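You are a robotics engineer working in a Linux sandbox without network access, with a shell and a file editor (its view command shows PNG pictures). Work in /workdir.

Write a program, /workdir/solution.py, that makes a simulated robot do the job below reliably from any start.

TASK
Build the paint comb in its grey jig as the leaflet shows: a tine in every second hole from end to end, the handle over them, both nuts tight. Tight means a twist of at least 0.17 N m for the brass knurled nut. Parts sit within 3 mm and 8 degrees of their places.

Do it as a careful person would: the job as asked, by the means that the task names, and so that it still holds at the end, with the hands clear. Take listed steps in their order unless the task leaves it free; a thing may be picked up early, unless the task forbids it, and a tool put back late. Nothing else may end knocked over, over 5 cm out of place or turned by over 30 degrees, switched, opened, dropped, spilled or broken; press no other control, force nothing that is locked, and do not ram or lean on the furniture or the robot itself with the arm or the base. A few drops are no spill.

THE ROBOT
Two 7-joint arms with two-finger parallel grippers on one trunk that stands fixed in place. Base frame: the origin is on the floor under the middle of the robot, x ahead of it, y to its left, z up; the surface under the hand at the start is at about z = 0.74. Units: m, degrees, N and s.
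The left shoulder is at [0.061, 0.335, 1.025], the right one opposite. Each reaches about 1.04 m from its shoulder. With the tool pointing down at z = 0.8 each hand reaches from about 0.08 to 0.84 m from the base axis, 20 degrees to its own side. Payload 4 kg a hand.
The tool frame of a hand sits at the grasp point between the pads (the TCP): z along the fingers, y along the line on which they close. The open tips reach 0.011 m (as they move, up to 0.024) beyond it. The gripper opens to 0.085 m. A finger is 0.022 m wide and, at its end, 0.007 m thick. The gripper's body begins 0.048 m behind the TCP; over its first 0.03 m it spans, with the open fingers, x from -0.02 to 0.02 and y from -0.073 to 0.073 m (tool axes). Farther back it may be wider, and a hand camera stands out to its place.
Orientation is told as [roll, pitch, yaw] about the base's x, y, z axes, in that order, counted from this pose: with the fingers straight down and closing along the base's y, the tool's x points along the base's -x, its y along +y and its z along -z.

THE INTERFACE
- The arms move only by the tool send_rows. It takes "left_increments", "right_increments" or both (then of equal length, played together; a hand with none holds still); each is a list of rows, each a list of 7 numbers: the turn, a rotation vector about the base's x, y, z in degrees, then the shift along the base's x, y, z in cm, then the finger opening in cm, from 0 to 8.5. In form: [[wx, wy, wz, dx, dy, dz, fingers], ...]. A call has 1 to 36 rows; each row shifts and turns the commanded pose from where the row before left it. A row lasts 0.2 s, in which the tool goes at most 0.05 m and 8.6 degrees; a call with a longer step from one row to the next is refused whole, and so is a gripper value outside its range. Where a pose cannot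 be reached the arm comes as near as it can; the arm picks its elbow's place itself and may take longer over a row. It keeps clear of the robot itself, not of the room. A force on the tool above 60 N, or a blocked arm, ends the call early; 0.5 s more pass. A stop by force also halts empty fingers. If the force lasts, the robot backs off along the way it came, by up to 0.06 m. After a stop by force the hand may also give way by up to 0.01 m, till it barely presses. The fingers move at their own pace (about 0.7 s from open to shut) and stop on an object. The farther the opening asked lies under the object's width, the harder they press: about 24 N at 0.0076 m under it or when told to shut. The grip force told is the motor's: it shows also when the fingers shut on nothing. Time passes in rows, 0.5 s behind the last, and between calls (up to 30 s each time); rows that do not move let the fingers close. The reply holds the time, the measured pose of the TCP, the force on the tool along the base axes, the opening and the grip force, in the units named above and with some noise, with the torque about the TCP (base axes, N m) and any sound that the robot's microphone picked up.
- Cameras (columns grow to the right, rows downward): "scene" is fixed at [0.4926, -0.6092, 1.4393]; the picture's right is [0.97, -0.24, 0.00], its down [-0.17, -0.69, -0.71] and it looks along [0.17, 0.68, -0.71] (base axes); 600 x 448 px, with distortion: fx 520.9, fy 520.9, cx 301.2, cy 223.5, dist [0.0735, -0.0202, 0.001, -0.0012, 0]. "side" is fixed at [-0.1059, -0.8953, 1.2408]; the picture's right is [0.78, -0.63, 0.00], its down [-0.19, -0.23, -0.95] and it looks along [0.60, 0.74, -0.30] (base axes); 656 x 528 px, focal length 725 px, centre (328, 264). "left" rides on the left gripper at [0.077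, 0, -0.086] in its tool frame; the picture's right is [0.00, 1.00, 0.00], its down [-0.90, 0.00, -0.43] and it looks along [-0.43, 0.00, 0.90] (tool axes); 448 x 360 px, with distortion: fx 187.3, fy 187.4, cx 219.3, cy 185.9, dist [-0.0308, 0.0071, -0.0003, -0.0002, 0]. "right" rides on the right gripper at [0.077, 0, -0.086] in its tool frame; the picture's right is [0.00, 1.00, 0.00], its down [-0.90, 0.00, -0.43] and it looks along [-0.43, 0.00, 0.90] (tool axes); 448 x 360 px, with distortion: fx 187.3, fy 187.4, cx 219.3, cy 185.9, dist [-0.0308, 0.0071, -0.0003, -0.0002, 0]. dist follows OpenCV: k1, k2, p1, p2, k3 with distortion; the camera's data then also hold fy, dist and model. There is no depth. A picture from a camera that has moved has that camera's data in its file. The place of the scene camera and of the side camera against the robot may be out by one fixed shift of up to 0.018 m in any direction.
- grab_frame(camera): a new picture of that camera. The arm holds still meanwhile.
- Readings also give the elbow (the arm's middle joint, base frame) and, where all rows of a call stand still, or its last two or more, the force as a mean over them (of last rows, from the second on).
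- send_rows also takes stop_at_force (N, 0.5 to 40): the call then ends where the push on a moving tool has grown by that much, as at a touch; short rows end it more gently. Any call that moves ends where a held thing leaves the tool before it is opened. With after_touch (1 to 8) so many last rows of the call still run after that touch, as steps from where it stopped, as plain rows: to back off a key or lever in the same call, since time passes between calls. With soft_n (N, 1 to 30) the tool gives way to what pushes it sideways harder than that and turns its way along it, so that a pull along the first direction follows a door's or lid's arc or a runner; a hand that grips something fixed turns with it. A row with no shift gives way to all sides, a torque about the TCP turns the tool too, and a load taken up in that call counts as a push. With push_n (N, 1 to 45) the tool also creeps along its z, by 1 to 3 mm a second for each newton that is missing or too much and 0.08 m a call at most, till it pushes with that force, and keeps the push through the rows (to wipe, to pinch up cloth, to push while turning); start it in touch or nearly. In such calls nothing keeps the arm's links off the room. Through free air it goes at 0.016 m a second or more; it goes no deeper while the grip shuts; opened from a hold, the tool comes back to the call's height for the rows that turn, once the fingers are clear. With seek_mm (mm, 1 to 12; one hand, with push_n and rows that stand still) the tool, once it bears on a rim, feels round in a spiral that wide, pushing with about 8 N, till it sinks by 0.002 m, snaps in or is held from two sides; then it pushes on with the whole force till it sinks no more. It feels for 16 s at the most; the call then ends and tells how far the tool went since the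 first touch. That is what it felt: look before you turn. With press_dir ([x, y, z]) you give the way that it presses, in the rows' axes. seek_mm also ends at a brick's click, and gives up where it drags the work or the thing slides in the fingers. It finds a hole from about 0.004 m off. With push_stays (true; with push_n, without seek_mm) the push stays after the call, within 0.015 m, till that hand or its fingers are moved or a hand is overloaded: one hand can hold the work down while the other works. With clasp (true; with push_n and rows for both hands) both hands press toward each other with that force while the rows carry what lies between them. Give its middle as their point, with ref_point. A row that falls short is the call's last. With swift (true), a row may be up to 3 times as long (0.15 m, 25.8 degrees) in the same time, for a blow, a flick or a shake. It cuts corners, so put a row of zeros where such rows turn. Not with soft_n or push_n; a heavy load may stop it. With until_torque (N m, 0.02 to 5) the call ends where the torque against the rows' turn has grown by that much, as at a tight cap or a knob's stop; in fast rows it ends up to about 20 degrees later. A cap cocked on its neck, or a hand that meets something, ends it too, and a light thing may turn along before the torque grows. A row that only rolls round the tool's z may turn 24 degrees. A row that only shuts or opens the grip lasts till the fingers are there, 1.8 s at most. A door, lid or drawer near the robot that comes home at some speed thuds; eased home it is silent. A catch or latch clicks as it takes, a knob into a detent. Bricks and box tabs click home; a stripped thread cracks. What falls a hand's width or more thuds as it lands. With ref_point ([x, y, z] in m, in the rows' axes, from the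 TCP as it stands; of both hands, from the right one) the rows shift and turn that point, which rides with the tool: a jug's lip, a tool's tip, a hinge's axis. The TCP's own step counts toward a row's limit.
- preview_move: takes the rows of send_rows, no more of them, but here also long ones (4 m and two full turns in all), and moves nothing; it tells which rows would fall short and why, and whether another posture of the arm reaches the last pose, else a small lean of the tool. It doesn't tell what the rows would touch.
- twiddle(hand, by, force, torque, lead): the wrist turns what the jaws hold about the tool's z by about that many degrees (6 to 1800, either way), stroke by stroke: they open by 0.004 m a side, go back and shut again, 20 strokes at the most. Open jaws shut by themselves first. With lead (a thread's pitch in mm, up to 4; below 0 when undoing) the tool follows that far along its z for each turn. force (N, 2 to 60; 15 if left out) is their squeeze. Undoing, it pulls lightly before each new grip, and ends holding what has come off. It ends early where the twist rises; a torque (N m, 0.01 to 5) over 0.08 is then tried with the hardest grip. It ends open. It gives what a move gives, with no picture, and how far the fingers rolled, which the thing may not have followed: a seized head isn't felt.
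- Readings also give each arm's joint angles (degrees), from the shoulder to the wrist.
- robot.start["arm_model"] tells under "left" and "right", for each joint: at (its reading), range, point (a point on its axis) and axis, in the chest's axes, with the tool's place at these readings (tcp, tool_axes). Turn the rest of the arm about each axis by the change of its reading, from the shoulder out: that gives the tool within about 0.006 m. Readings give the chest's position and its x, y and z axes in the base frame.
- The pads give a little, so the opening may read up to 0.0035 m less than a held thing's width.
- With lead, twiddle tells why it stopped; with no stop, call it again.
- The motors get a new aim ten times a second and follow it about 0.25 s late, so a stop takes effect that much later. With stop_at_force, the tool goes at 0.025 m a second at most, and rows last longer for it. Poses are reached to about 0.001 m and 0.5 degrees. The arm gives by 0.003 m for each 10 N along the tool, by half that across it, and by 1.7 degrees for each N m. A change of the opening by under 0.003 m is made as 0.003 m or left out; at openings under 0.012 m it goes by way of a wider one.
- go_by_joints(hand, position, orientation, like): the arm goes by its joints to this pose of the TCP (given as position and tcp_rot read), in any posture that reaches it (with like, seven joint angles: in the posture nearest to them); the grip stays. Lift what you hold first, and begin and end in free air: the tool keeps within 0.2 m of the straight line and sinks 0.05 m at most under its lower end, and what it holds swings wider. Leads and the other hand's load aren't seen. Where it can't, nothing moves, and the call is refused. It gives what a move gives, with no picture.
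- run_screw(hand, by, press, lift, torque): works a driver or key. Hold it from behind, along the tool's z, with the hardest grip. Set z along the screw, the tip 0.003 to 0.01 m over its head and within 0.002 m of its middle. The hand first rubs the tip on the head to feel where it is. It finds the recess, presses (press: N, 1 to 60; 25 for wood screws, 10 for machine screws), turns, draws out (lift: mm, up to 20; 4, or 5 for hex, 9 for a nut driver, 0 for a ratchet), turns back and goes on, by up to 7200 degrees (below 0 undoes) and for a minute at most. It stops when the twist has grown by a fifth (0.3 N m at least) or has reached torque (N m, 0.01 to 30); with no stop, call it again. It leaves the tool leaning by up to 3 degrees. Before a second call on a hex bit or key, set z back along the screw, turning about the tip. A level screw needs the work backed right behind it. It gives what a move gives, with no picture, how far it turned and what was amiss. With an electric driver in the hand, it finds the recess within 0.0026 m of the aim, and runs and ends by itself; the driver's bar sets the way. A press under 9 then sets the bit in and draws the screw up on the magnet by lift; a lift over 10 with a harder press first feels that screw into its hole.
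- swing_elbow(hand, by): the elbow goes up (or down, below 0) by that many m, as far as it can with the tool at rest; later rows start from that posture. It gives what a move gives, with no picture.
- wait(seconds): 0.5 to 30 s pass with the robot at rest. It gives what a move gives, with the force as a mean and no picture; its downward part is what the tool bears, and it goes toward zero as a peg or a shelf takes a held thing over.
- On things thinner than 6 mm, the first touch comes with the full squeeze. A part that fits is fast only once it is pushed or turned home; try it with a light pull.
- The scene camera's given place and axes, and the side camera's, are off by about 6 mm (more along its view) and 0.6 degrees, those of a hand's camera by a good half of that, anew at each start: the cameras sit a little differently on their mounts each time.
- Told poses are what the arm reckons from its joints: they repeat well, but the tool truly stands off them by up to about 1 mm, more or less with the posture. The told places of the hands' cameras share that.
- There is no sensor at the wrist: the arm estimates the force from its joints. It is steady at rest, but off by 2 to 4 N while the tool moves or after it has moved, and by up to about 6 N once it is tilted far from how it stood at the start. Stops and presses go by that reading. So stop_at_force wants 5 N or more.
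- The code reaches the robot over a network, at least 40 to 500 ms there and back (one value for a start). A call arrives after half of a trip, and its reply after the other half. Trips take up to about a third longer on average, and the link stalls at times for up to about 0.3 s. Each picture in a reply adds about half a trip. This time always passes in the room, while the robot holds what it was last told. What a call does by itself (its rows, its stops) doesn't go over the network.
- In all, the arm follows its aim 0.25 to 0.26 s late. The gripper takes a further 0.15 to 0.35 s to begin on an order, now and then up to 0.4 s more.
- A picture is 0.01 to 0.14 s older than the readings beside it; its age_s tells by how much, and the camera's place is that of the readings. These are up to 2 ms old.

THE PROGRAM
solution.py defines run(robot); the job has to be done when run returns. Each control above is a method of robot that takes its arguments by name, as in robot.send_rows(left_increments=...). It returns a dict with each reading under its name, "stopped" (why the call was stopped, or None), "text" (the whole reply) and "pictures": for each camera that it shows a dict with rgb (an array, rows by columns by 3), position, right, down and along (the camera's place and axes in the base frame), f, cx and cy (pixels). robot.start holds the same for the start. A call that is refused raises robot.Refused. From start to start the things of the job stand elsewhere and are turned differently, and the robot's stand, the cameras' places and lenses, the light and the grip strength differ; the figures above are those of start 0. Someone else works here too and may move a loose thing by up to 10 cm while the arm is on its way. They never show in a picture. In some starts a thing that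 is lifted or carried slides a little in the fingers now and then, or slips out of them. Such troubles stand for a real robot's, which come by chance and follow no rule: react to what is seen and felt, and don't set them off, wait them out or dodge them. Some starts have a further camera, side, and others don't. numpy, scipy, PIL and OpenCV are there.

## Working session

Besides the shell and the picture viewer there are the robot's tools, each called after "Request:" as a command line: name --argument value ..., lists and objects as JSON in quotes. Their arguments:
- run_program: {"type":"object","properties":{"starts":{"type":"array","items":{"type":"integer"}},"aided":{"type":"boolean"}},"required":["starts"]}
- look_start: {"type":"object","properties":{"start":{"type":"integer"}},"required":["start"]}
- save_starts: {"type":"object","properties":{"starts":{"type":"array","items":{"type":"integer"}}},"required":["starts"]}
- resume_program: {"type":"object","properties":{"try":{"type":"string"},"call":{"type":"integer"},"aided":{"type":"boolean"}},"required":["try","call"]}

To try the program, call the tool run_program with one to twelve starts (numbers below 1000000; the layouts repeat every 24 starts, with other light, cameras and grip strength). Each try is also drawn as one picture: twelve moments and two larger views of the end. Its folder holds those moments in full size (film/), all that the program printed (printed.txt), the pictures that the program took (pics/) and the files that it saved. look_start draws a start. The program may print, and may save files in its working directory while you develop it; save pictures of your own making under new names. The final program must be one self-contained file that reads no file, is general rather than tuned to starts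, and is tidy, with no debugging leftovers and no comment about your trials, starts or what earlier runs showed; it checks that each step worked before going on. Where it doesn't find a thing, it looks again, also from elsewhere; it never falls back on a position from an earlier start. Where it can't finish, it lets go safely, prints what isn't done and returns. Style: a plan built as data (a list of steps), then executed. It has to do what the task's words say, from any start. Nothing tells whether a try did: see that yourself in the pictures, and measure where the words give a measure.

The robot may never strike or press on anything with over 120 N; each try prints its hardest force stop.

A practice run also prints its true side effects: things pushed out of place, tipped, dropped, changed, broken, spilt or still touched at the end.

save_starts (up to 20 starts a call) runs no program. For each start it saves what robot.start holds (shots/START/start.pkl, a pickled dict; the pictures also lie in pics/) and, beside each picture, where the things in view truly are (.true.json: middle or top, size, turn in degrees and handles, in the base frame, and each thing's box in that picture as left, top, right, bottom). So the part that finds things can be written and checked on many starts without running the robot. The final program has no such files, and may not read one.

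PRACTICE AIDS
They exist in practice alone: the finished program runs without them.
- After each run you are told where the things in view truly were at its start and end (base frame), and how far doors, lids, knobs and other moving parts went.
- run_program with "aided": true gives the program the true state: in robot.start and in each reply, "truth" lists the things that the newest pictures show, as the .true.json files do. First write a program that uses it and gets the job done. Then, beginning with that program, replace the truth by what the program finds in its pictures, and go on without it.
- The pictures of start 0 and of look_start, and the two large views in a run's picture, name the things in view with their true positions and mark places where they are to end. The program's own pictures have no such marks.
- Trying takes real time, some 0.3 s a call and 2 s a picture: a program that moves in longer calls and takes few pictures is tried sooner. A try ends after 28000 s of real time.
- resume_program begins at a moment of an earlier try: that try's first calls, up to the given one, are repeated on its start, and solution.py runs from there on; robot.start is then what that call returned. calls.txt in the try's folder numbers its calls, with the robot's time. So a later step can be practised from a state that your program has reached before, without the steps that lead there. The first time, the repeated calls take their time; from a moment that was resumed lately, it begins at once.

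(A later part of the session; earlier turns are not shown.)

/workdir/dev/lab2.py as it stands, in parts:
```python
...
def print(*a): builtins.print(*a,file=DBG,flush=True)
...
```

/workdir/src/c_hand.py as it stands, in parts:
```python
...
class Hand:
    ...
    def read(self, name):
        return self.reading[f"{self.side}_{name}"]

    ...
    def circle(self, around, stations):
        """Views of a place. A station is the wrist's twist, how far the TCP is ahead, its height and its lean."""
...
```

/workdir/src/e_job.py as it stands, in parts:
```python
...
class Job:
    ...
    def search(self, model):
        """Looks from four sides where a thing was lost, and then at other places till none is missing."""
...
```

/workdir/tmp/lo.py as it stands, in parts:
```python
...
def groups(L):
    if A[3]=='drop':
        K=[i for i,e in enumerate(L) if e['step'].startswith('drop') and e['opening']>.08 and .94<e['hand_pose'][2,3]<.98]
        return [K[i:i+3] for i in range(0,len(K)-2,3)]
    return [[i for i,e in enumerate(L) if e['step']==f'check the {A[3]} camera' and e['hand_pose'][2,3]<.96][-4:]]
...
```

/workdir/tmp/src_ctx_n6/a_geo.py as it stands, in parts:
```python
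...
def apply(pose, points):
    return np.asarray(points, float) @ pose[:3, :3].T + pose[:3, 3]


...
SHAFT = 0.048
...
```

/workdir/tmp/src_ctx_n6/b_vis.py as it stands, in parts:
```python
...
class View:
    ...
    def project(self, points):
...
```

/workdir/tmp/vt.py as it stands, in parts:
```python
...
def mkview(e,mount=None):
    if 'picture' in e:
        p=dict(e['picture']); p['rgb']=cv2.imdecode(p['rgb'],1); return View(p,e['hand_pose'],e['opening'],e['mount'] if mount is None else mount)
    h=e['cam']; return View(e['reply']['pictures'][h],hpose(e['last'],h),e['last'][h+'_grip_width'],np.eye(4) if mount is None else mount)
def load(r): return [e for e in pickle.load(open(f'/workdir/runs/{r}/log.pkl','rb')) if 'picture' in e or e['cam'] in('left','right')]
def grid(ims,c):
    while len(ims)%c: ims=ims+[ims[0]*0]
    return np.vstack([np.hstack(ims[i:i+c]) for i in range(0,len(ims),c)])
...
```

View /workdir/tmp/a.png

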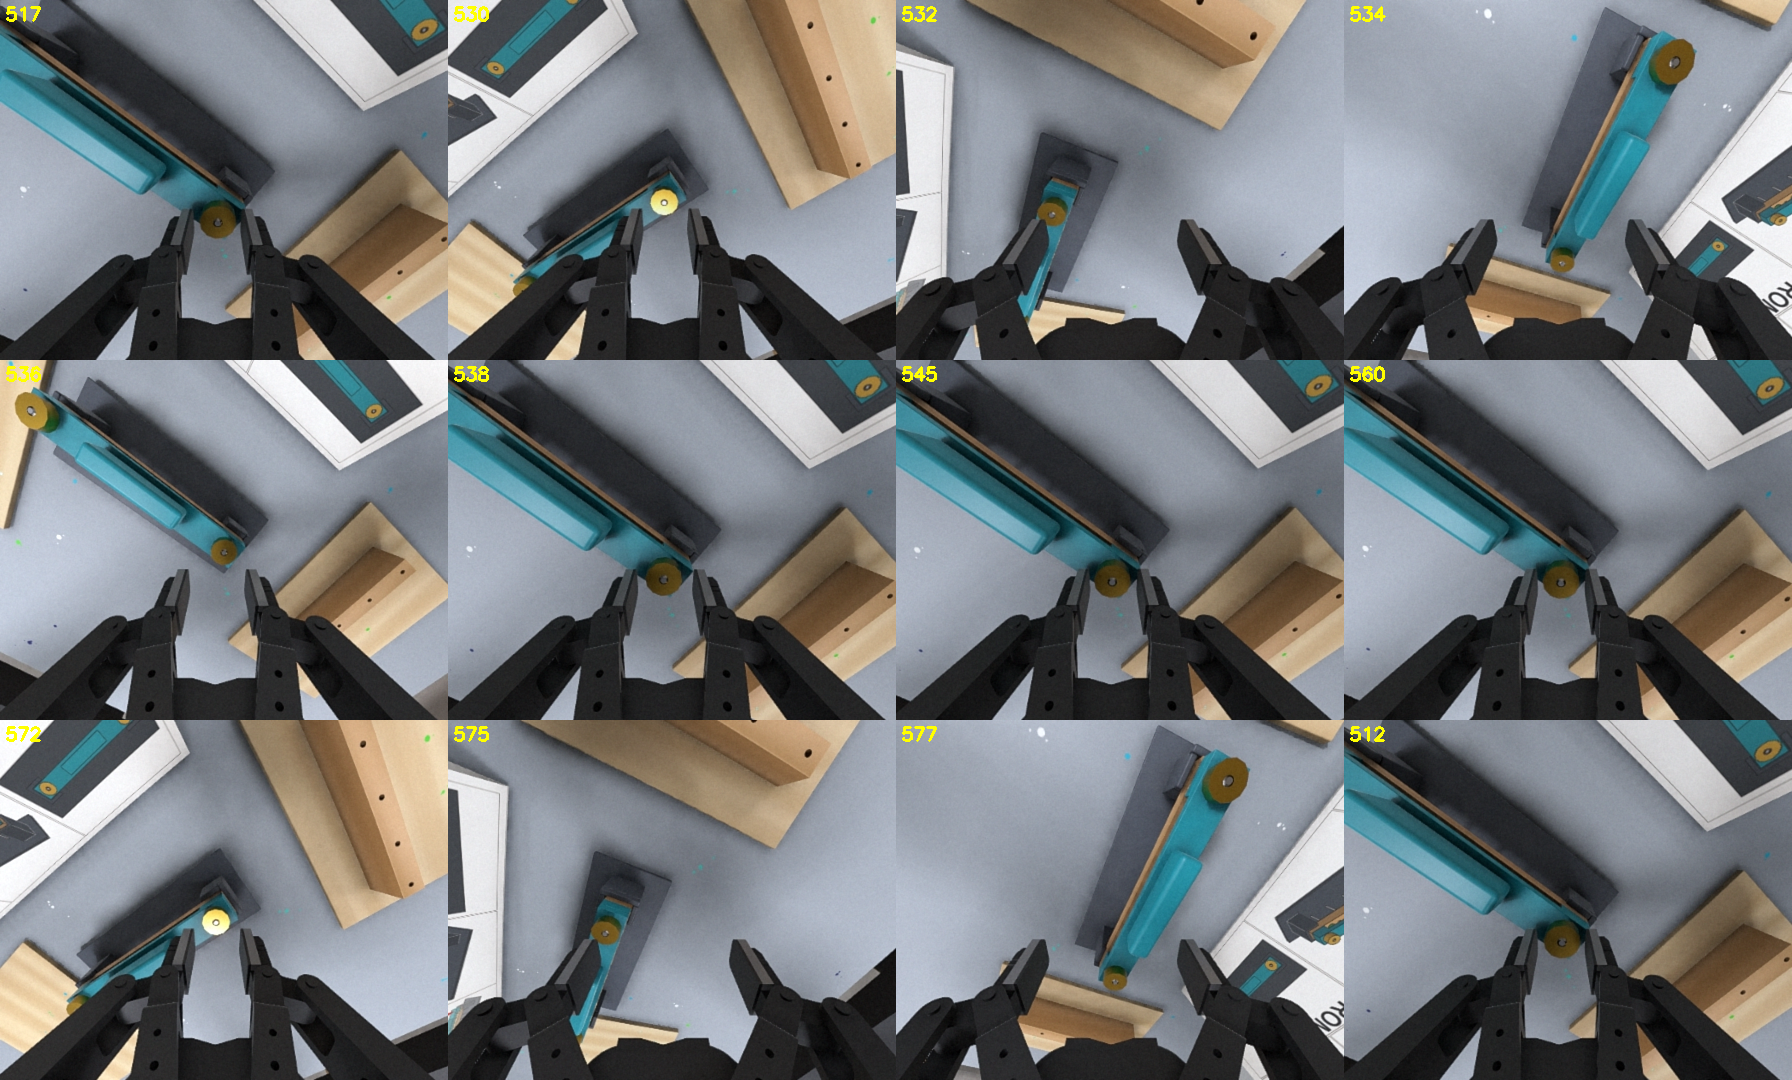

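```bash
cd /workdir && ls runs | sed 's/_start.*//' | uniq -c | tail -30 | tr '\n' ' '; echo; python - <<'E'
import glob,re,numpy as np
rows=[]
for f in sorted(glob.glob('runs/0[3-6]*/debug.txt')):
    step=''
    for l in open(f):
        m=re.search(r'STEP (\d+)',l)
        if m: step=m.group(1)
        m=re.search(r'sits (\w+) \((\S+) (\S+) (\S+)\|.*\) (\S+)',l)
        if m: rows.append((f.split('/')[1],step,m.group(1),*map(float,m.groups()[1:])))
for name in ('bar','tine','handle','nut'):
    for steps in ([None] if name!='nut' else [('10','12'),('11','13')]):
        R=[r for r in rows if r[2]==name and (steps is None or r[1] in steps)]
        s=np.array([r[6] for r in R]); z=np.array([r[5] for r in R])
        print(name,steps,len(R),'score pct',np.percentile(s,[1,5,10,50]).round(2),'z',np.percentile(z,[1,5,50,95,99]).round(1))
        for r in R:
            if r[6]<0.7 or abs(r[5])>2.5: print('    ',r)
E
```

```text
      1 035       1 036       1 037       1 038       1 039       1 040       1 041       1 042       1 043       1 044      12 045       1 046       1 047      12 048      12 049      12 050       6 051       5 052      12 053       6 054      12 055       1 056      12 057       1 058       1 059       1 060       1 061       1 062      12 063      12 064 
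bar None 105 score pct [0.78 0.79 0.81 0.87] z [-0.7 -0.5  0.1  0.8  0.9]
tine None 528 score pct [0.68 0.86 0.93 1.  ] z [0. 0. 0. 0. 0.]
     ('049_start7', '8', 'tine', 4.9, 0.0, 0.0, 0.63)
     ('050_start12', '8', 'tine', 5.6, -0.1, 0.0, 0.67)
     ('053_start1200', '8', 'tine', 5.6, 0.3, 0.0, 0.63)
     ('053_start1205', '8', 'tine', -0.0, 0.0, 0.0, 0.0)
     ('057_start1441', '8', 'tine', 1.5, 0.2, 0.0, 0.63)
     ('063_start1459', '5', 'tine', 0.0, 0.0, 0.0, 0.0)
handle None 105 score pct [0.67 0.71 0.76 0.9 ] z [-1.  -0.8  0.1  1.2  1.6]
     ('032_start488', '9', 'handle', 1.5, -1.2, -0.3, 0.68)
     ('045_start723', '9', 'handle', 0.1, -0.7, -0.1, 0.68)
     ('050_start3', '9', 'handle', 0.5, 0.7, -0.3, 0.66)
     ('053_start1203', '9', 'handle', 1.8, 1.8, -0.2, 0.68)
     ('053_start1208', '9', 'handle', 0.9, -0.2, -0.8, 0.67)
     ('054_start4', '10', 'handle', 1.3, 1.2, 3.4, 0.95)
nut ('10', '12') 190 score pct [0.59 0.72 0.75 0.85] z [-2.7 -0.9  0.1  1.3  1.8]
     ('032_start501', '10', 'nut', 1.0, 0.3, -0.7, 0.69)
     ('032_start503', '10', 'nut', -0.2, 0.4, -0.8, 0.42)
     ('045_start733', '12', 'nut', -0.5, -0.3, -5.1, 0.88)
     ('053_start1201', '10', 'nut', -0.2, -0.1, -0.1, 0.67)
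     ('055_start1215', '10', 'nut', -4.5, 2.4, 1.2, 0.55)
     ('056_start1220', '12', 'nut', -1.4, -0.8, -5.9, 0.82)
     ('057_start1447', '10', 'nut', -0.5, -0.7, -1.5, 0.61)
     ('057_start1448', '12', 'nut', 3.0, 1.0, -2.4, 0.67)
     ('063_start1474', '12', 'nut', 0.5, -0.1, 0.3, 0.6)
nut ('11', '13') 186 score pct [0.66 0.71 0.74 0.82] z [-1.  -0.4  0.2  1.3  1.7]
     ('032_start503', '13', 'nut', -1.3, 0.7, -0.1, 0.68)
     ('045_start724', '13', 'nut', -1.3, 0.7, 0.3, 0.68)
     ('049_start15', '11', 'nut', 2.3, 1.4, 0.1, 0.52)
     ('050_start8', '11', 'nut', -1.3, 0.4, -3.7, 1.0)
     ('053_start1207', '13', 'nut', -0.8, 0.2, -0.4, 0.63)
     ('057_start1444', '13', 'nut', -1.4, 0.1, 0.2, 0.67)
```

```bash
cd /workdir && cat tmp/t.sh; grep -n -A60 "STEP 5" runs/063_start1459/debug.txt | cut -c1-220 | head -120
```

```text
#!/bin/bash
# t.sh run t0 t1 [exclude] [width]: compact trace
awk -v a=$2 -v b=$3 '$1>=a && $1<=b' /workdir/runs/$1/debug.txt | grep -vE "${4:-   view |preview|shaft|locate}" | sed -E 's/-0\.0\b/0/g; s/\.0\b//g; s/ Tz [-0-9.]+//; s/ j7 [-0-9.]+//; s/ +/ /g; s/\["?stopped in row [0-9]+ \([a-z]+ hand\): the force on the tool ch.*/STOP/; s/(F \[[-0-9]+)\.[0-9]+, ([-0-9]+)\.[0-9]+, ([-0-9]+)\.[0-9]+/\1 \2 \3/' | cut -c1-${5:-150}
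119: 134.2 #70 STEP 5 put a tine into hole 3
120- 134.2 #70 plan tine (576.9 -54.3 799.0|0.0 0.0 0.0)  1.7 (left, (576.9 -54.3 825.5|150.0 0.0 0.0), (0, 0, 0.0055))
121- 138.4 #71    l 14 (576.5 -53.5 869.8|150.1 -0.0 -0.1) e[-0.5 0.5 -0.2 0.1 -0.0 -0.1] F [-0.21, -0.79, -0.98] Tz -0.08 w 0.0263 0.1 j7 -8.9   
122- 138.4 #72    view 23
123- 138.4 #72 sighted tine (577.9 -56.3 799.0|150.0 0.0 0.0) 1.0 off (-1.8 1.2 0.0|0.0 0.0 0.0)
124- 140.2 #73    l 3 (577.6 -55.7 860.0|150.1 -0.0 -0.1) e[-0.4 0.3 0.0 0.1 -0.0 -0.1] F [0.47, 0.16, -0.42] Tz 0.01 w 0.0263 0.0 j7 -9.0   
125- 142.9 #74    l 9 (577.9 -55.8 824.4|150.1 -0.0 -0.1) e[-0.1 0.2 -0.6 0.1 -0.0 -0.1] F [0.1, 0.0, -1.3] Tz 0.11 w 0.0263 0.0 j7 -9.1  6 
126- 142.9 #75    view 24
127- 142.9 #75 sighted tine (578.3 -56.8 799.0|150.0 0.0 0.0) 0.94 off (-0.6 0.3 0.0|-0.0 0.0 0.0)
128- 144.7 #76    l 1 (578.0 -55.9 824.9|150.1 -0.0 -0.1) e[0.0 0.1 -0.1 0.1 -0.0 -0.1] F [0.19, -0.04, -1.1] Tz 0.11 w 0.0129 33.2 j7 -9.1   
129- 146.5 #77    l 5 (577.5 -55.8 880.6|150.0 -0.0 -0.1) e[-0.5 0.2 -0.4 0.0 -0.0 -0.1] F [0.1, 0.3, -2.4] Tz -0.12 w 0.0129 32.7 j7 -8.8   
130- 150.0 #78    l 13 (626.7 235.8 895.8|165.5 -0.0 -0.2) e[-0.3 0.8 -0.2 0.0 -0.0 -0.2] F [-0.18, 0.07, -3.23] Tz -0.07 w 0.0129 33.1 j7 3.9   
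131- 150.0 #79    view 25
132- 150.0 #79 held tine (-0.0 0.6 0.3|-0.0 0.0 0.0) 0.8 abs (-0.7 0.6 -25.6|-0.0 -0.0 0.0)
133- 150.0 #79 work (627.8 199.6 792.0|-89.4 0.0 0.0) 0.86 0.99 (0.4 -0.0 0.0|0.0 0.0 0.0)
134- 151.8 #80    l 3 (627.0 235.7 888.9|165.4 -0.0 -0.2) e[0.0 0.7 -0.1 -0.1 -0.0 -0.2] F [-0.15, -0.02, -2.44] Tz -0.02 w 0.0129 33.1 j7 3.9   
135- 151.8 #80 aim tine 0 off (-0.0 -0.5 43.0|-0.2 -0.0 -0.2)
136- 154.2 #81    l 8 (627.0 235.4 876.9|165.4 -0.0 -0.2) e[0.0 0.4 -0.1 -0.1 -0.0 -0.2] F [0.6, 0.2, -1.1] Tz -0.04 w 0.0129 33.0 j7 3.9  6 
137- 156.5 #82    l 8 (626.6 235.4 844.9|165.4 -0.0 -0.2) e[-0.4 0.4 -1.1 -0.1 -0.0 -0.2] F [-0.2, 0.6, -1.1] Tz -0.01 w 0.0129 33.0 j7 3.8  8 
138- 156.5 #82 sunk tine -1.0
139- 157.4 #83    l 1 (626.8 235.4 846.7|165.4 -0.0 -0.2) e[-0.2 0.4 0.7 -0.1 -0.0 -0.2] F [0.0, 0.5, -1.2] Tz -0.06 w 0.0129 33.0 j7 3.8   
140- 158.8 #84    l 1 (626.9 235.4 846.8|165.4 -0.0 -0.2) e[-0.1 0.4 0.8 -0.1 -0.0 -0.2] F [0.05, 0.51, -1.18] Tz -0.06 w 0.0215 0.1 j7 3.8   
141- 159.9 #85    l 2 (626.6 235.8 876.6|165.4 -0.1 -0.2) e[-0.4 0.8 0.6 -0.1 -0.1 -0.2] F [1.7, 0.1, -0.2] Tz -0.04 w 0.0215 0.0 j7 3.9   
142- 161.3 #86    l 3 (626.8 235.6 901.2|165.4 -0.1 -0.2) e[-0.2 0.6 1.2 -0.1 -0.1 -0.2] F [1.75, 0.7, 0.03] Tz -0.04 w 0.0215 0.0 j7 3.9   
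143- 161.3 #87    view 26
144- 161.3 #87 work (628.9 200.0 792.0|-89.7 0.0 0.0) 0.91 0.93 (-0.5 1.1 0.0|-0.3 0.0 0.0)
145- 161.3 #87 sits tine (0.0 0.0 0.0|0.0 0.0 0.0) 0.0
146- 161.3 #87 SETBACK put a tine into hole 3 the tine is not seen in its seat 
147- 166.4 #88    l 19 (565.9 190.7 889.5|35.2 -0.0 -0.1) e[-0.1 -1.3 -0.5 0.2 -0.0 -0.1] F [1.14, 0.04, -1.59] Tz -0.08 w 0.0851 0.1 j7 109.5   
148- 166.4 #89    view 27
149- 170.1 #90    l 13 (670.3 172.3 889.6|125.1 -0.0 0.0) e[0.3 -0.7 -0.4 0.1 -0.0 0.0] F [1.26, 0.91, -1.44] Tz -0.06 w 0.0851 0.0 j7 35.3   
150- 170.1 #91    view 28
151- 174.0 #92    l 13 (689.0 276.9 888.9|-144.8 0.2 0.2) e[-0.0 -1.1 -1.1 0.2 0.2 0.2] F [1.93, -0.44, 0.38] Tz -0.15 w 0.0851 0.0 j7 -36.2   
152- 174.0 #93    view 29
153- 177.8 #94    l 13 (584.7 294.2 889.4|-55.1 0.2 0.0) e[0.7 -1.8 -0.6 -0.1 0.2 0.0] F [0.58, -0.02, -1.8] Tz -0.03 w 0.0851 0.1 j7 -111.9   
154- 177.8 #95    view 30
155- 177.8 #95 shaft (429.5 336.5 749.2|-172.5 37.0 180.0) 143.0 744.8 0.26 0.11
156- 177.8 #95 locate tine [((429.5 336.5 751.2|-172.5 37.0 180.0), (0.13))]
157- 177.8 #95 stock tine [(526.8 -54.1 799.0|0.0 0.0 0.0), (726.6 -54.9 799.0|0.0 0.0 0.0), (676.7 -54.6 799.0|0.0 0.0 0.0)] 
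158- 180.4 #96    l 4 (643.0 326.4 889.3|-51.1 0.1 0.2) e[0.0 -1.6 -0.7 -0.1 0.1 0.2] F [0.79, -1.33, -0.66] Tz 0.02 w 0.0851 0.1 j7 -113.7   
159- 180.4 #97    view 31
160- 184.2 #98    l 13 (747.8 315.1 888.7|-140.9 0.1 -0.1) e[-0.2 -1.9 -1.3 0.1 0.1 -0.1] F [0.92, -1.48, -2.04] Tz -0.13 w 0.0851 0.1 j7 -37.2   
161- 184.2 #99    view 32
162- 188.1 #100    l 13 (737.6 210.6 889.0|129.0 0.1 0.0) e[0.6 -1.4 -1.0 0.0 0.1 0.0] F [0.89, 0.72, -1.2] Tz -0.03 w 0.0851 0.1 j7 40.4   
163- 188.1 #101    view 33
164- 191.9 #102    l 13 (632.1 221.7 889.5|39.1 -0.0 0.0) e[0.1 -1.3 -0.5 0.1 -0.0 0.0] F [1.03, -0.54, -0.98] Tz 0.0 w 0.0851 0.1 j7 118.7   
165- 191.9 #103    view 34
166- 191.9 #103 locate tine []
167- 191.9 #103 stock tine [(526.8 -54.1 799.0|0.0 0.0 0.0), (726.6 -54.9 799.0|0.0 0.0 0.0), (676.7 -54.6 799.0|0.0 0.0 0.0)] 
168- 195.2 #104    l 9 (389.4 224.4 889.2|35.8 -0.1 0.2) e[0.4 -1.6 -0.8 0.3 -0.1 0.2] F [0.06, -0.13, -1.15] Tz -0.07 w 0.0851 0.1 j7 111.8   
169- 195.2 #105    view 35
170- 199.0 #106    l 13 (494.2 207.7 889.3|125.4 0.1 0.1) e[0.2 -1.3 -0.7 -0.1 0.1 0.1] F [0.19, -0.23, -1.06] Tz -0.11 w 0.0851 0.1 j7 37.1   
171- 199.0 #107    view 36
172- 202.7 #108    l 13 (511.2 312.4 889.8|-144.2 -0.0 -0.1) e[0.2 -1.6 -0.2 0.3 -0.0 -0.1] F [1.56, -0.45, -1.34] Tz -0.21 w 0.0851 0.0 j7 -26.6   
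173- 202.7 #109    view 37
174- 206.4 #110    l 13 (406.0 329.3 889.5|-54.7 0.2 0.2) e[0.0 -1.7 -0.5 -0.2 0.2 0.2] F [1.98, 0.41, -1.02] Tz -0.18 w 0.0851 0.0 j7 -101.0   
175- 206.4 #111    view 38
176- 206.4 #111 shaft (379.8 222.5 746.1|-171.5 83.0 0.0) 83.0 746.8 0.97 0.61
177- 206.4 #111 shaft (426.4 337.7 753.7|-49.5 33.0 180.0) 147.0 749.1 0.2 0.1
178- 206.4 #111 locate tine [((379.8 222.5 746.3|-171.5 84.5 0.0), (1.05)), ((426.4 337.7 751.4|-49.5 33.0 180.0), (0.21))]
179- 206.4 #111 stock tine [(379.8 222.5 746.3|-171.5 84.5 0.0), (526.8 -54.1 799.0|0.0 0.0 0.0), (726.6 -54.9 799.0|0.0 0.0 0.0), (676.7 -54.6 799.0|0.0 0.0 0.0)] vague
```

```bash
cd /workdir && cat tmp/sv.py; python tmp/sv.py 3 1.3 063_start1459:24,25,26,27,30,38 ; grep -n -B12 -A25 "sits tine (-0.0 0.0 0.0|0.0 0.0 0.0) 0.0" runs/053_start1205/debug.txt | cut -c1-200
```

```text
# sv.py cols scale run:views ...   (views: a,b,c or a-b)
exec(open('/workdir/tmp/vt.py').read())
ims=[]
for a in sys.argv[3:]:
    r,vs=a.split(':'); L=load(r); idx=[]
    for p in vs.split(','):
        idx+=list(range(int(p.split('-')[0]),int(p.split('-')[1])+1)) if '-' in p[1:] else [int(p)]
    for i in idx:
        if i<len(L): e=L[i]; ims.append(draw(mkview(e),[it for it in e['items'] if float(it[2][:4])>.3],float(sys.argv[2]),label=f"{r[-7:]} v{i} t{e['t']:.0f}"))
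cv2.imwrite('/workdir/tmp/a.png',grid(ims,int(sys.argv[1])))
```

View /workdir/tmp/a.png

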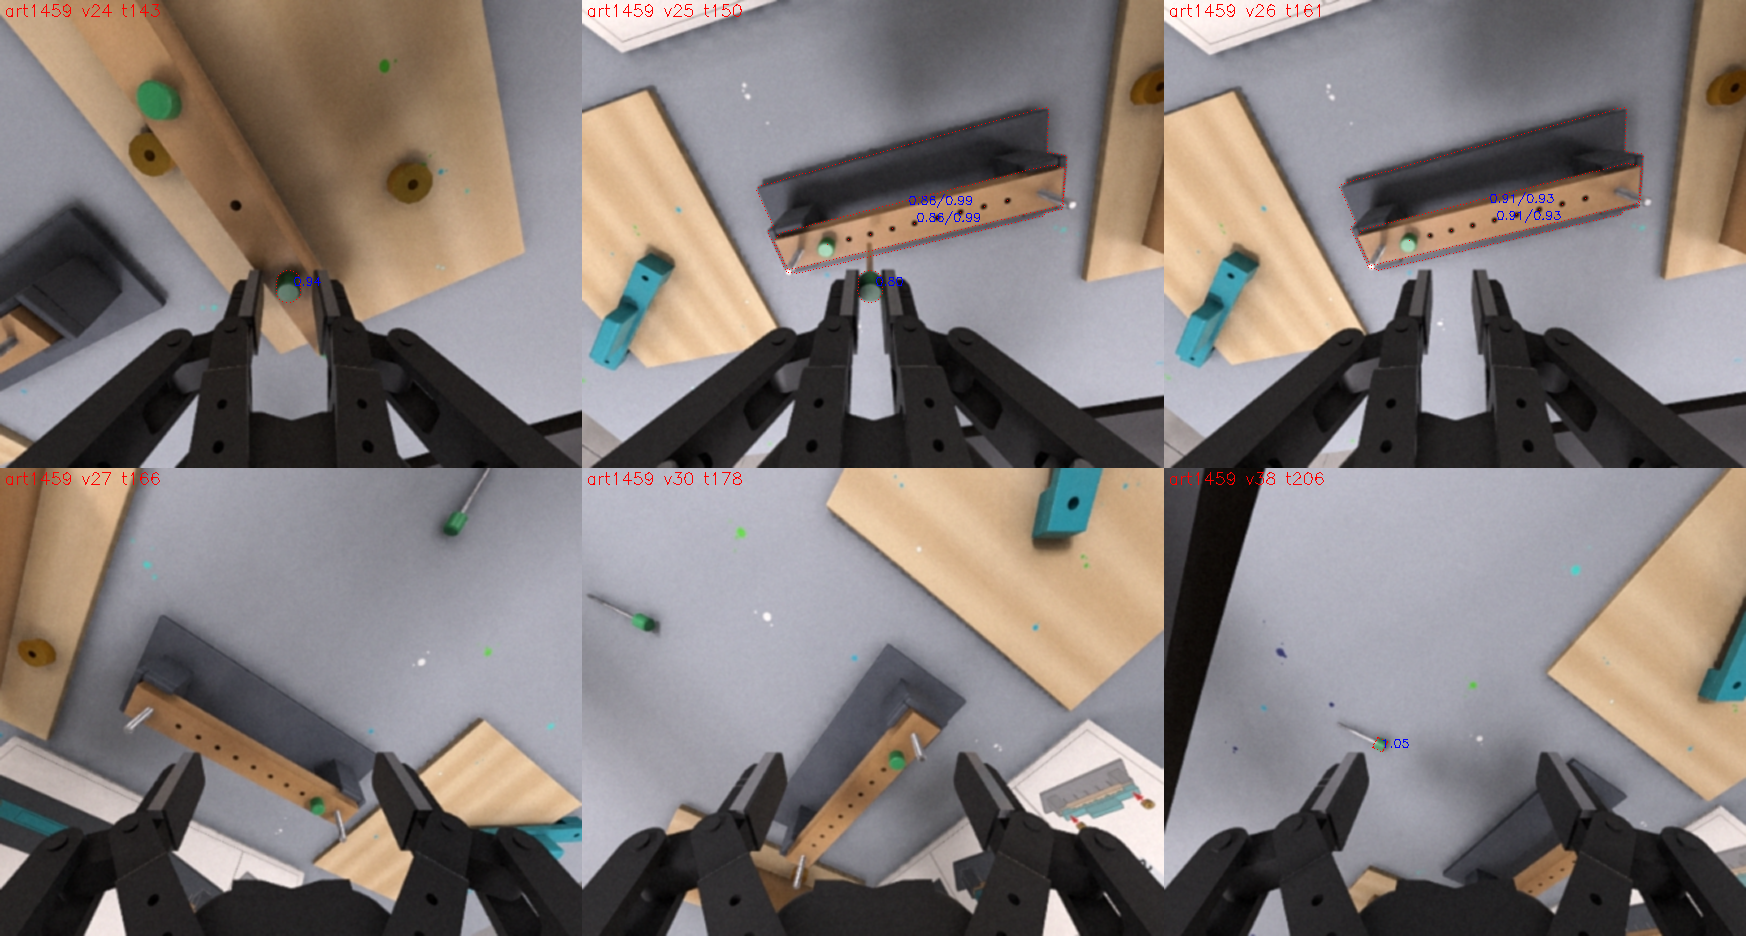

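```bash
cd /workdir && grep -n -B22 -A22 -E "sits tine .*\) 0.0$" runs/053_start1205/debug.txt | cut -c1-200
```

```text
321- 329.8 #213    r 18 (644.9 10.3 949.7|-104.0 0.1 0.2) e[-0.1 0.3 -0.3 0.0 0.1 0.2] F [-0.26, 2.52, 1.9] Tz -0.06 w 0.0123 27.6 j7 41.3   
322- 329.8 #214    view 60
323- 329.8 #214 held tine (1.1 0.1 1.0|-0.0 0.0 0.0) 1.0 abs (-3.3 0.3 -24.7|0.0 49.7 0.0)
324- 329.8 #214 work (667.1 65.0 792.0|-13.9 0.0 0.0) 1.0 1.0 (-0.6 0.0 0.0|-1.9 0.0 0.0)
325- 329.8 #214 work (667.1 65.0 792.0|-13.9 0.0 0.0) 1.0 1.0 (-0.6 0.0 0.0|0.2 0.0 0.0)
326- 329.8 #214 work (667.1 65.0 792.0|-13.9 0.0 0.0) 1.0 1.0 (-0.0 0.0 0.0|-0.0 0.0 0.0)
327- 335.0 #215    r 16 (714.7 54.8 884.3|166.2 -49.6 0.4) e[0.7 0.8 0.3 0.2 -0.1 0.4] F [-1.69, 1.97, 0.75] Tz -0.35 w 0.0123 27.8 j7 -71.4   
328- 335.0 #216    view 61
329- 335.0 #216 held tine (-0.0 0.2 -3.1|0.0 0.0 0.0) 0.63 abs (-1.0 0.5 -28.2|0.0 49.7 0.0)
330- 336.3 #217    r 3 (714.4 54.9 880.1|166.3 -49.5 0.4) e[0.4 0.9 0.1 0.3 0.0 0.4] F [-2.32, 1.74, 2.62] Tz -0.28 w 0.0123 27.5 j7 -71.6   
331- 337.5 #218    r 3 (714.9 53.9 880.2|166.2 -49.5 0.3) e[0.9 -0.1 0.2 0.2 0.0 0.3] F [-3.18, 2.16, 3.17] Tz -0.3 w 0.0123 27.6 j7 -71.6   
332- 338.6 #219    r 3 (713.8 53.9 880.3|166.2 -49.5 0.3) e[-0.2 -0.1 0.3 0.2 0.0 0.3] F [-1.81, 1.79, 1.11] Tz -0.35 w 0.0123 27.0 j7 -71.7   
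333- 338.6 #219 aim tine 0 off (-0.0 0.2 42.7|-0.1 0.2 0.2)
334- 340.8 #220    r 8 (713.3 53.9 867.6|166.3 -49.5 0.4) e[-0.7 -0.1 -0.4 0.3 0.0 0.4] F [-1.2, 1.4, 1.1] Tz -0.17 w 0.0123 27.1 j7 -72.5  6 
335- 342.9 #221    r 8 (713.4 53.3 836.3|166.3 -49.5 0.4) e[-0.6 -0.7 -0.7 0.3 0.0 0.4] F [-1.5, 1.2, 1.6] Tz -0.32 w 0.0123 27.1 j7 -74.4  8 
336- 342.9 #221 sunk tine -1.2
337- 343.9 #222    r 1 (713.4 53.4 837.8|166.2 -49.5 0.3) e[0.4 0.4 0.8 -0.3 0.0 -0.2] F [-0.5, 1.4, -0.4] Tz -0.38 w 0.0123 27.6 j7 -74.3   
338- 345.0 #223    r 1 (713.5 53.4 837.9|166.2 -49.5 0.3) e[0.5 0.4 0.9 -0.3 0.0 -0.2] F [-0.27, 1.43, -0.33] Tz -0.38 w 0.0216 0.1 j7 -74.3   
339- 346.0 #224    r 2 (713.3 54.0 867.2|166.2 -49.5 0.3) e[0.3 1.0 0.2 -0.3 0.0 -0.2] F [-1.6, 1.4, -0.7] Tz -0.28 w 0.0216 0.0 j7 -72.4   
340- 347.4 #225    r 4 (735.1 48.6 901.0|166.1 -49.5 -0.3) e[0.1 0.6 1.0 -0.4 0.0 -0.3] F [-1.73, 2.24, 0.32] Tz -0.18 w 0.0216 0.0 j7 -68.5   
341- 347.4 #226    view 62
342- 347.4 #226 work (667.6 64.7 792.0|-13.3 0.0 0.0) 0.66 0.65 (0.5 -0.2 0.0|0.6 0.0 0.0)
343: 347.4 #226 sits tine (-0.0 0.0 0.0|-0.0 0.0 0.0) 0.0
344- 347.4 #226 SETBACK put a tine into hole 9 the tine is not seen in its seat 
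345- 351.3 #227    r 16 (690.8 -36.3 889.4|74.7 -0.3 0.1) e[0.8 -0.3 -0.6 0.2 -0.3 0.1] F [-0.71, 2.58, 2.22] Tz -0.23 w 0.0852 0.0 j7 -123.7   
346- 351.3 #228    view 63
347- 354.6 #229    r 13 (687.6 -31.0 889.7|164.6 0.1 0.2) e[0.6 -1.0 -0.3 0.1 0.1 0.2] F [0.74, 3.03, 2.57] Tz -0.17 w 0.0852 0.0 j7 -36.8   
348- 354.6 #230    view 64
349- 357.9 #231    r 13 (643.3 46.3 889.4|-105.4 -0.0 0.2) e[0.3 -0.7 -0.6 0.1 -0.0 0.2] F [-0.19, 2.3, 1.5] Tz -0.01 w 0.0852 0.1 j7 43.8   
350- 357.9 #232    view 65
351- 361.2 #233    r 13 (640.1 51.6 889.2|-15.4 -0.0 0.4) e[0.1 -1.4 -0.8 0.1 -0.0 0.4] F [-0.07, 2.98, 1.02] Tz -0.07 w 0.0852 0.0 j7 130.2   
352- 361.2 #234    view 66
353- 361.2 #234 shaft (750.2 126.3 746.0|92.0 79.0 0.0) 79.0 747.1 0.72 0.31
354- 361.2 #234 locate tine [((750.2 126.4 746.3|92.0 84.5 0.0), (0.83))]
355- 361.2 #234 stock tine [(750.2 126.4 746.3|92.0 84.5 0.0)] vague
356- 366.3 #235    r 18 (410.1 -480.9 1019.8|-82.5 -0.1 0.2) e[0.1 -0.9 -0.2 0.0 -0.1 0.2] F [-0.35, 3.36, 1.01] Tz -0.13 w 0.0852 0.0 j7 124.9   
357- 369.4 #236    l 13 (714.8 192.2 889.9|-61.6 0.2 -0.1) e[-0.2 -0.8 -0.1 0.4 0.2 -0.1] F [2.18, 1.0, -0.12] Tz -0.25 w 0.0849 0.1 j7 -114.7   
358- 369.4 #237    view 67
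359- 372.7 #238    l 13 (740.8 178.3 890.2|-151.7 0.3 -0.1) e[0.8 -0.7 0.2 0.3 0.3 -0.1] F [0.47, 1.42, 1.93] Tz -0.1 w 0.0849 0.0 j7 -33.5   
360- 372.7 #239    view 68
361- 376.0 #240    l 13 (713.1 86.8 890.3|118.5 0.3 -0.2) e[1.1 -1.2 0.3 0.5 0.3 -0.2] F [2.61, 1.14, -1.03] Tz -0.01 w 0.0849 0.0 j7 46.8   
362- 376.0 #241    view 69
363- 379.3 #242    l 13 (685.2 90.5 891.0|28.4 0.1 0.0) e[1.2 -0.5 1.0 0.4 0.1 0.0] F [2.54, 1.23, 1.54] Tz 0.0 w 0.0849 0.2 j7 135.1   
364- 379.3 #243    view 70
365- 379.3 #243 shaft (750.1 126.1 746.1|92.5 85.0 0.0) 85.0 746.6 0.95 0.38
```

```bash
cd /workdir && cat tmp/vt.py; python - <<'E'
import sys
exec(open('/workdir/tmp/vt.py').read())
L=load('063_start1459')
ims=[]
idx=[i for i,e in enumerate(L) if e['step'].startswith('put a tine') and any(it[0]=='tine' for it in e['items']) and any(it[0]=='bar' for it in e['items']) and e['opening']<0.015]
print(idx)
for i in idx[:6]:
    e=L[i]; v=mkview(e)
    im=cv2.imdecode(e['picture']['rgb'],1)[:,:,::-1].copy()
    pose=[it[1] for it in e['items'] if it[0]=='tine'][0]
    p=v.project(apply(pose,[(0,0,-SHAFT),(0,0,0),(0,0,0.011)]))
    c=np.round(p[1]).astype(int); h=45; s=6
    crop=cv2.resize(im[c[1]-h-10:c[1]+h-10,c[0]-h:c[0]+h],None,fx=s,fy=s,interpolation=cv2.INTER_CUBIC)
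    for q in p:
        q=((q-(c-(h,h+10))+0.5)*s).astype(int); cv2.circle(crop,tuple(map(int,q)),3,(0,0,255),1)
    cv2.putText(crop,str(i),(5,20),0,0.6,(0,255,255),2)
    ims.append(crop)
cv2.imwrite('tmp/a.png',grid(ims,3))
E
```

```text
import sys,glob,pickle,time
exec(''.join(open(f).read() for f in sorted(glob.glob('/workdir/src/[a-z]_*.py'))))
def trace(*a): pass
def brief(T): return '(%.1f %.1f %.1f|%.1f %.1f %.1f)'%(*(T[:3,3]*1e3),*angles(T))
def remember_view(*a): return []
MODELS={m.name:m for m in list(globals().values()) if isinstance(m,Model)}
np.set_printoptions(precision=2,suppress=True,linewidth=190)
def hpose(st,h): r=st[h+'_tcp_rot']; return frame(st[h+'_position'],r[2],-r[1],r[0])
def mkview(e,mount=None):
    if 'picture' in e:
        p=dict(e['picture']); p['rgb']=cv2.imdecode(p['rgb'],1); return View(p,e['hand_pose'],e['opening'],e['mount'] if mount is None else mount)
    h=e['cam']; return View(e['reply']['pictures'][h],hpose(e['last'],h),e['last'][h+'_grip_width'],np.eye(4) if mount is None else mount)
def load(r): return [e for e in pickle.load(open(f'/workdir/runs/{r}/log.pkl','rb')) if 'picture' in e or e['cam'] in('left','right')]
def grid(ims,c):
    while len(ims)%c: ims=ims+[ims[0]*0]
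    return np.vstack([np.hstack(ims[i:i+c]) for i in range(0,len(ims),c)])
def draw(v,items=(),s=1,mask=False,label=''):
    im=cv2.resize(np.clip(v.rgb[:,:,::-1],0,255).astype(np.uint8),None,fx=s,fy=s,interpolation=cv2.INTER_CUBIC).copy()
    if mask:
        o=cv2.resize(v.open,None,fx=s,fy=s,interpolation=cv2.INTER_NEAREST); im[cv2.morphologyEx(o,cv2.MORPH_GRADIENT,np.ones((2,2)))>0]=(255,0,255)
    for m,T,*t in items:
        m=MODELS.get(m,m); P,_=outline(v,m,T)
        for q in (v.project(apply(T,np.vstack([P,np.reshape(m.holes,(-1,3))])))+.5)*s-.5: cv2.circle(im,tuple(np.round(q).astype(int).tolist()),0,(0,0,255),-1)
        if t: cv2.putText(im,t[0],tuple((v.project(T[:3,3])*s+6).astype(int).tolist()),0,.4,(255,0,0),1)
    cv2.putText(im,label,(4,16),0,.55,(0,0,255),1)
    return im
def truths(e,n): return [t for t in e['reply'].get('truth',[]) if t['name'].endswith(n)]
[21, 25, 51, 55, 59, 69]
```

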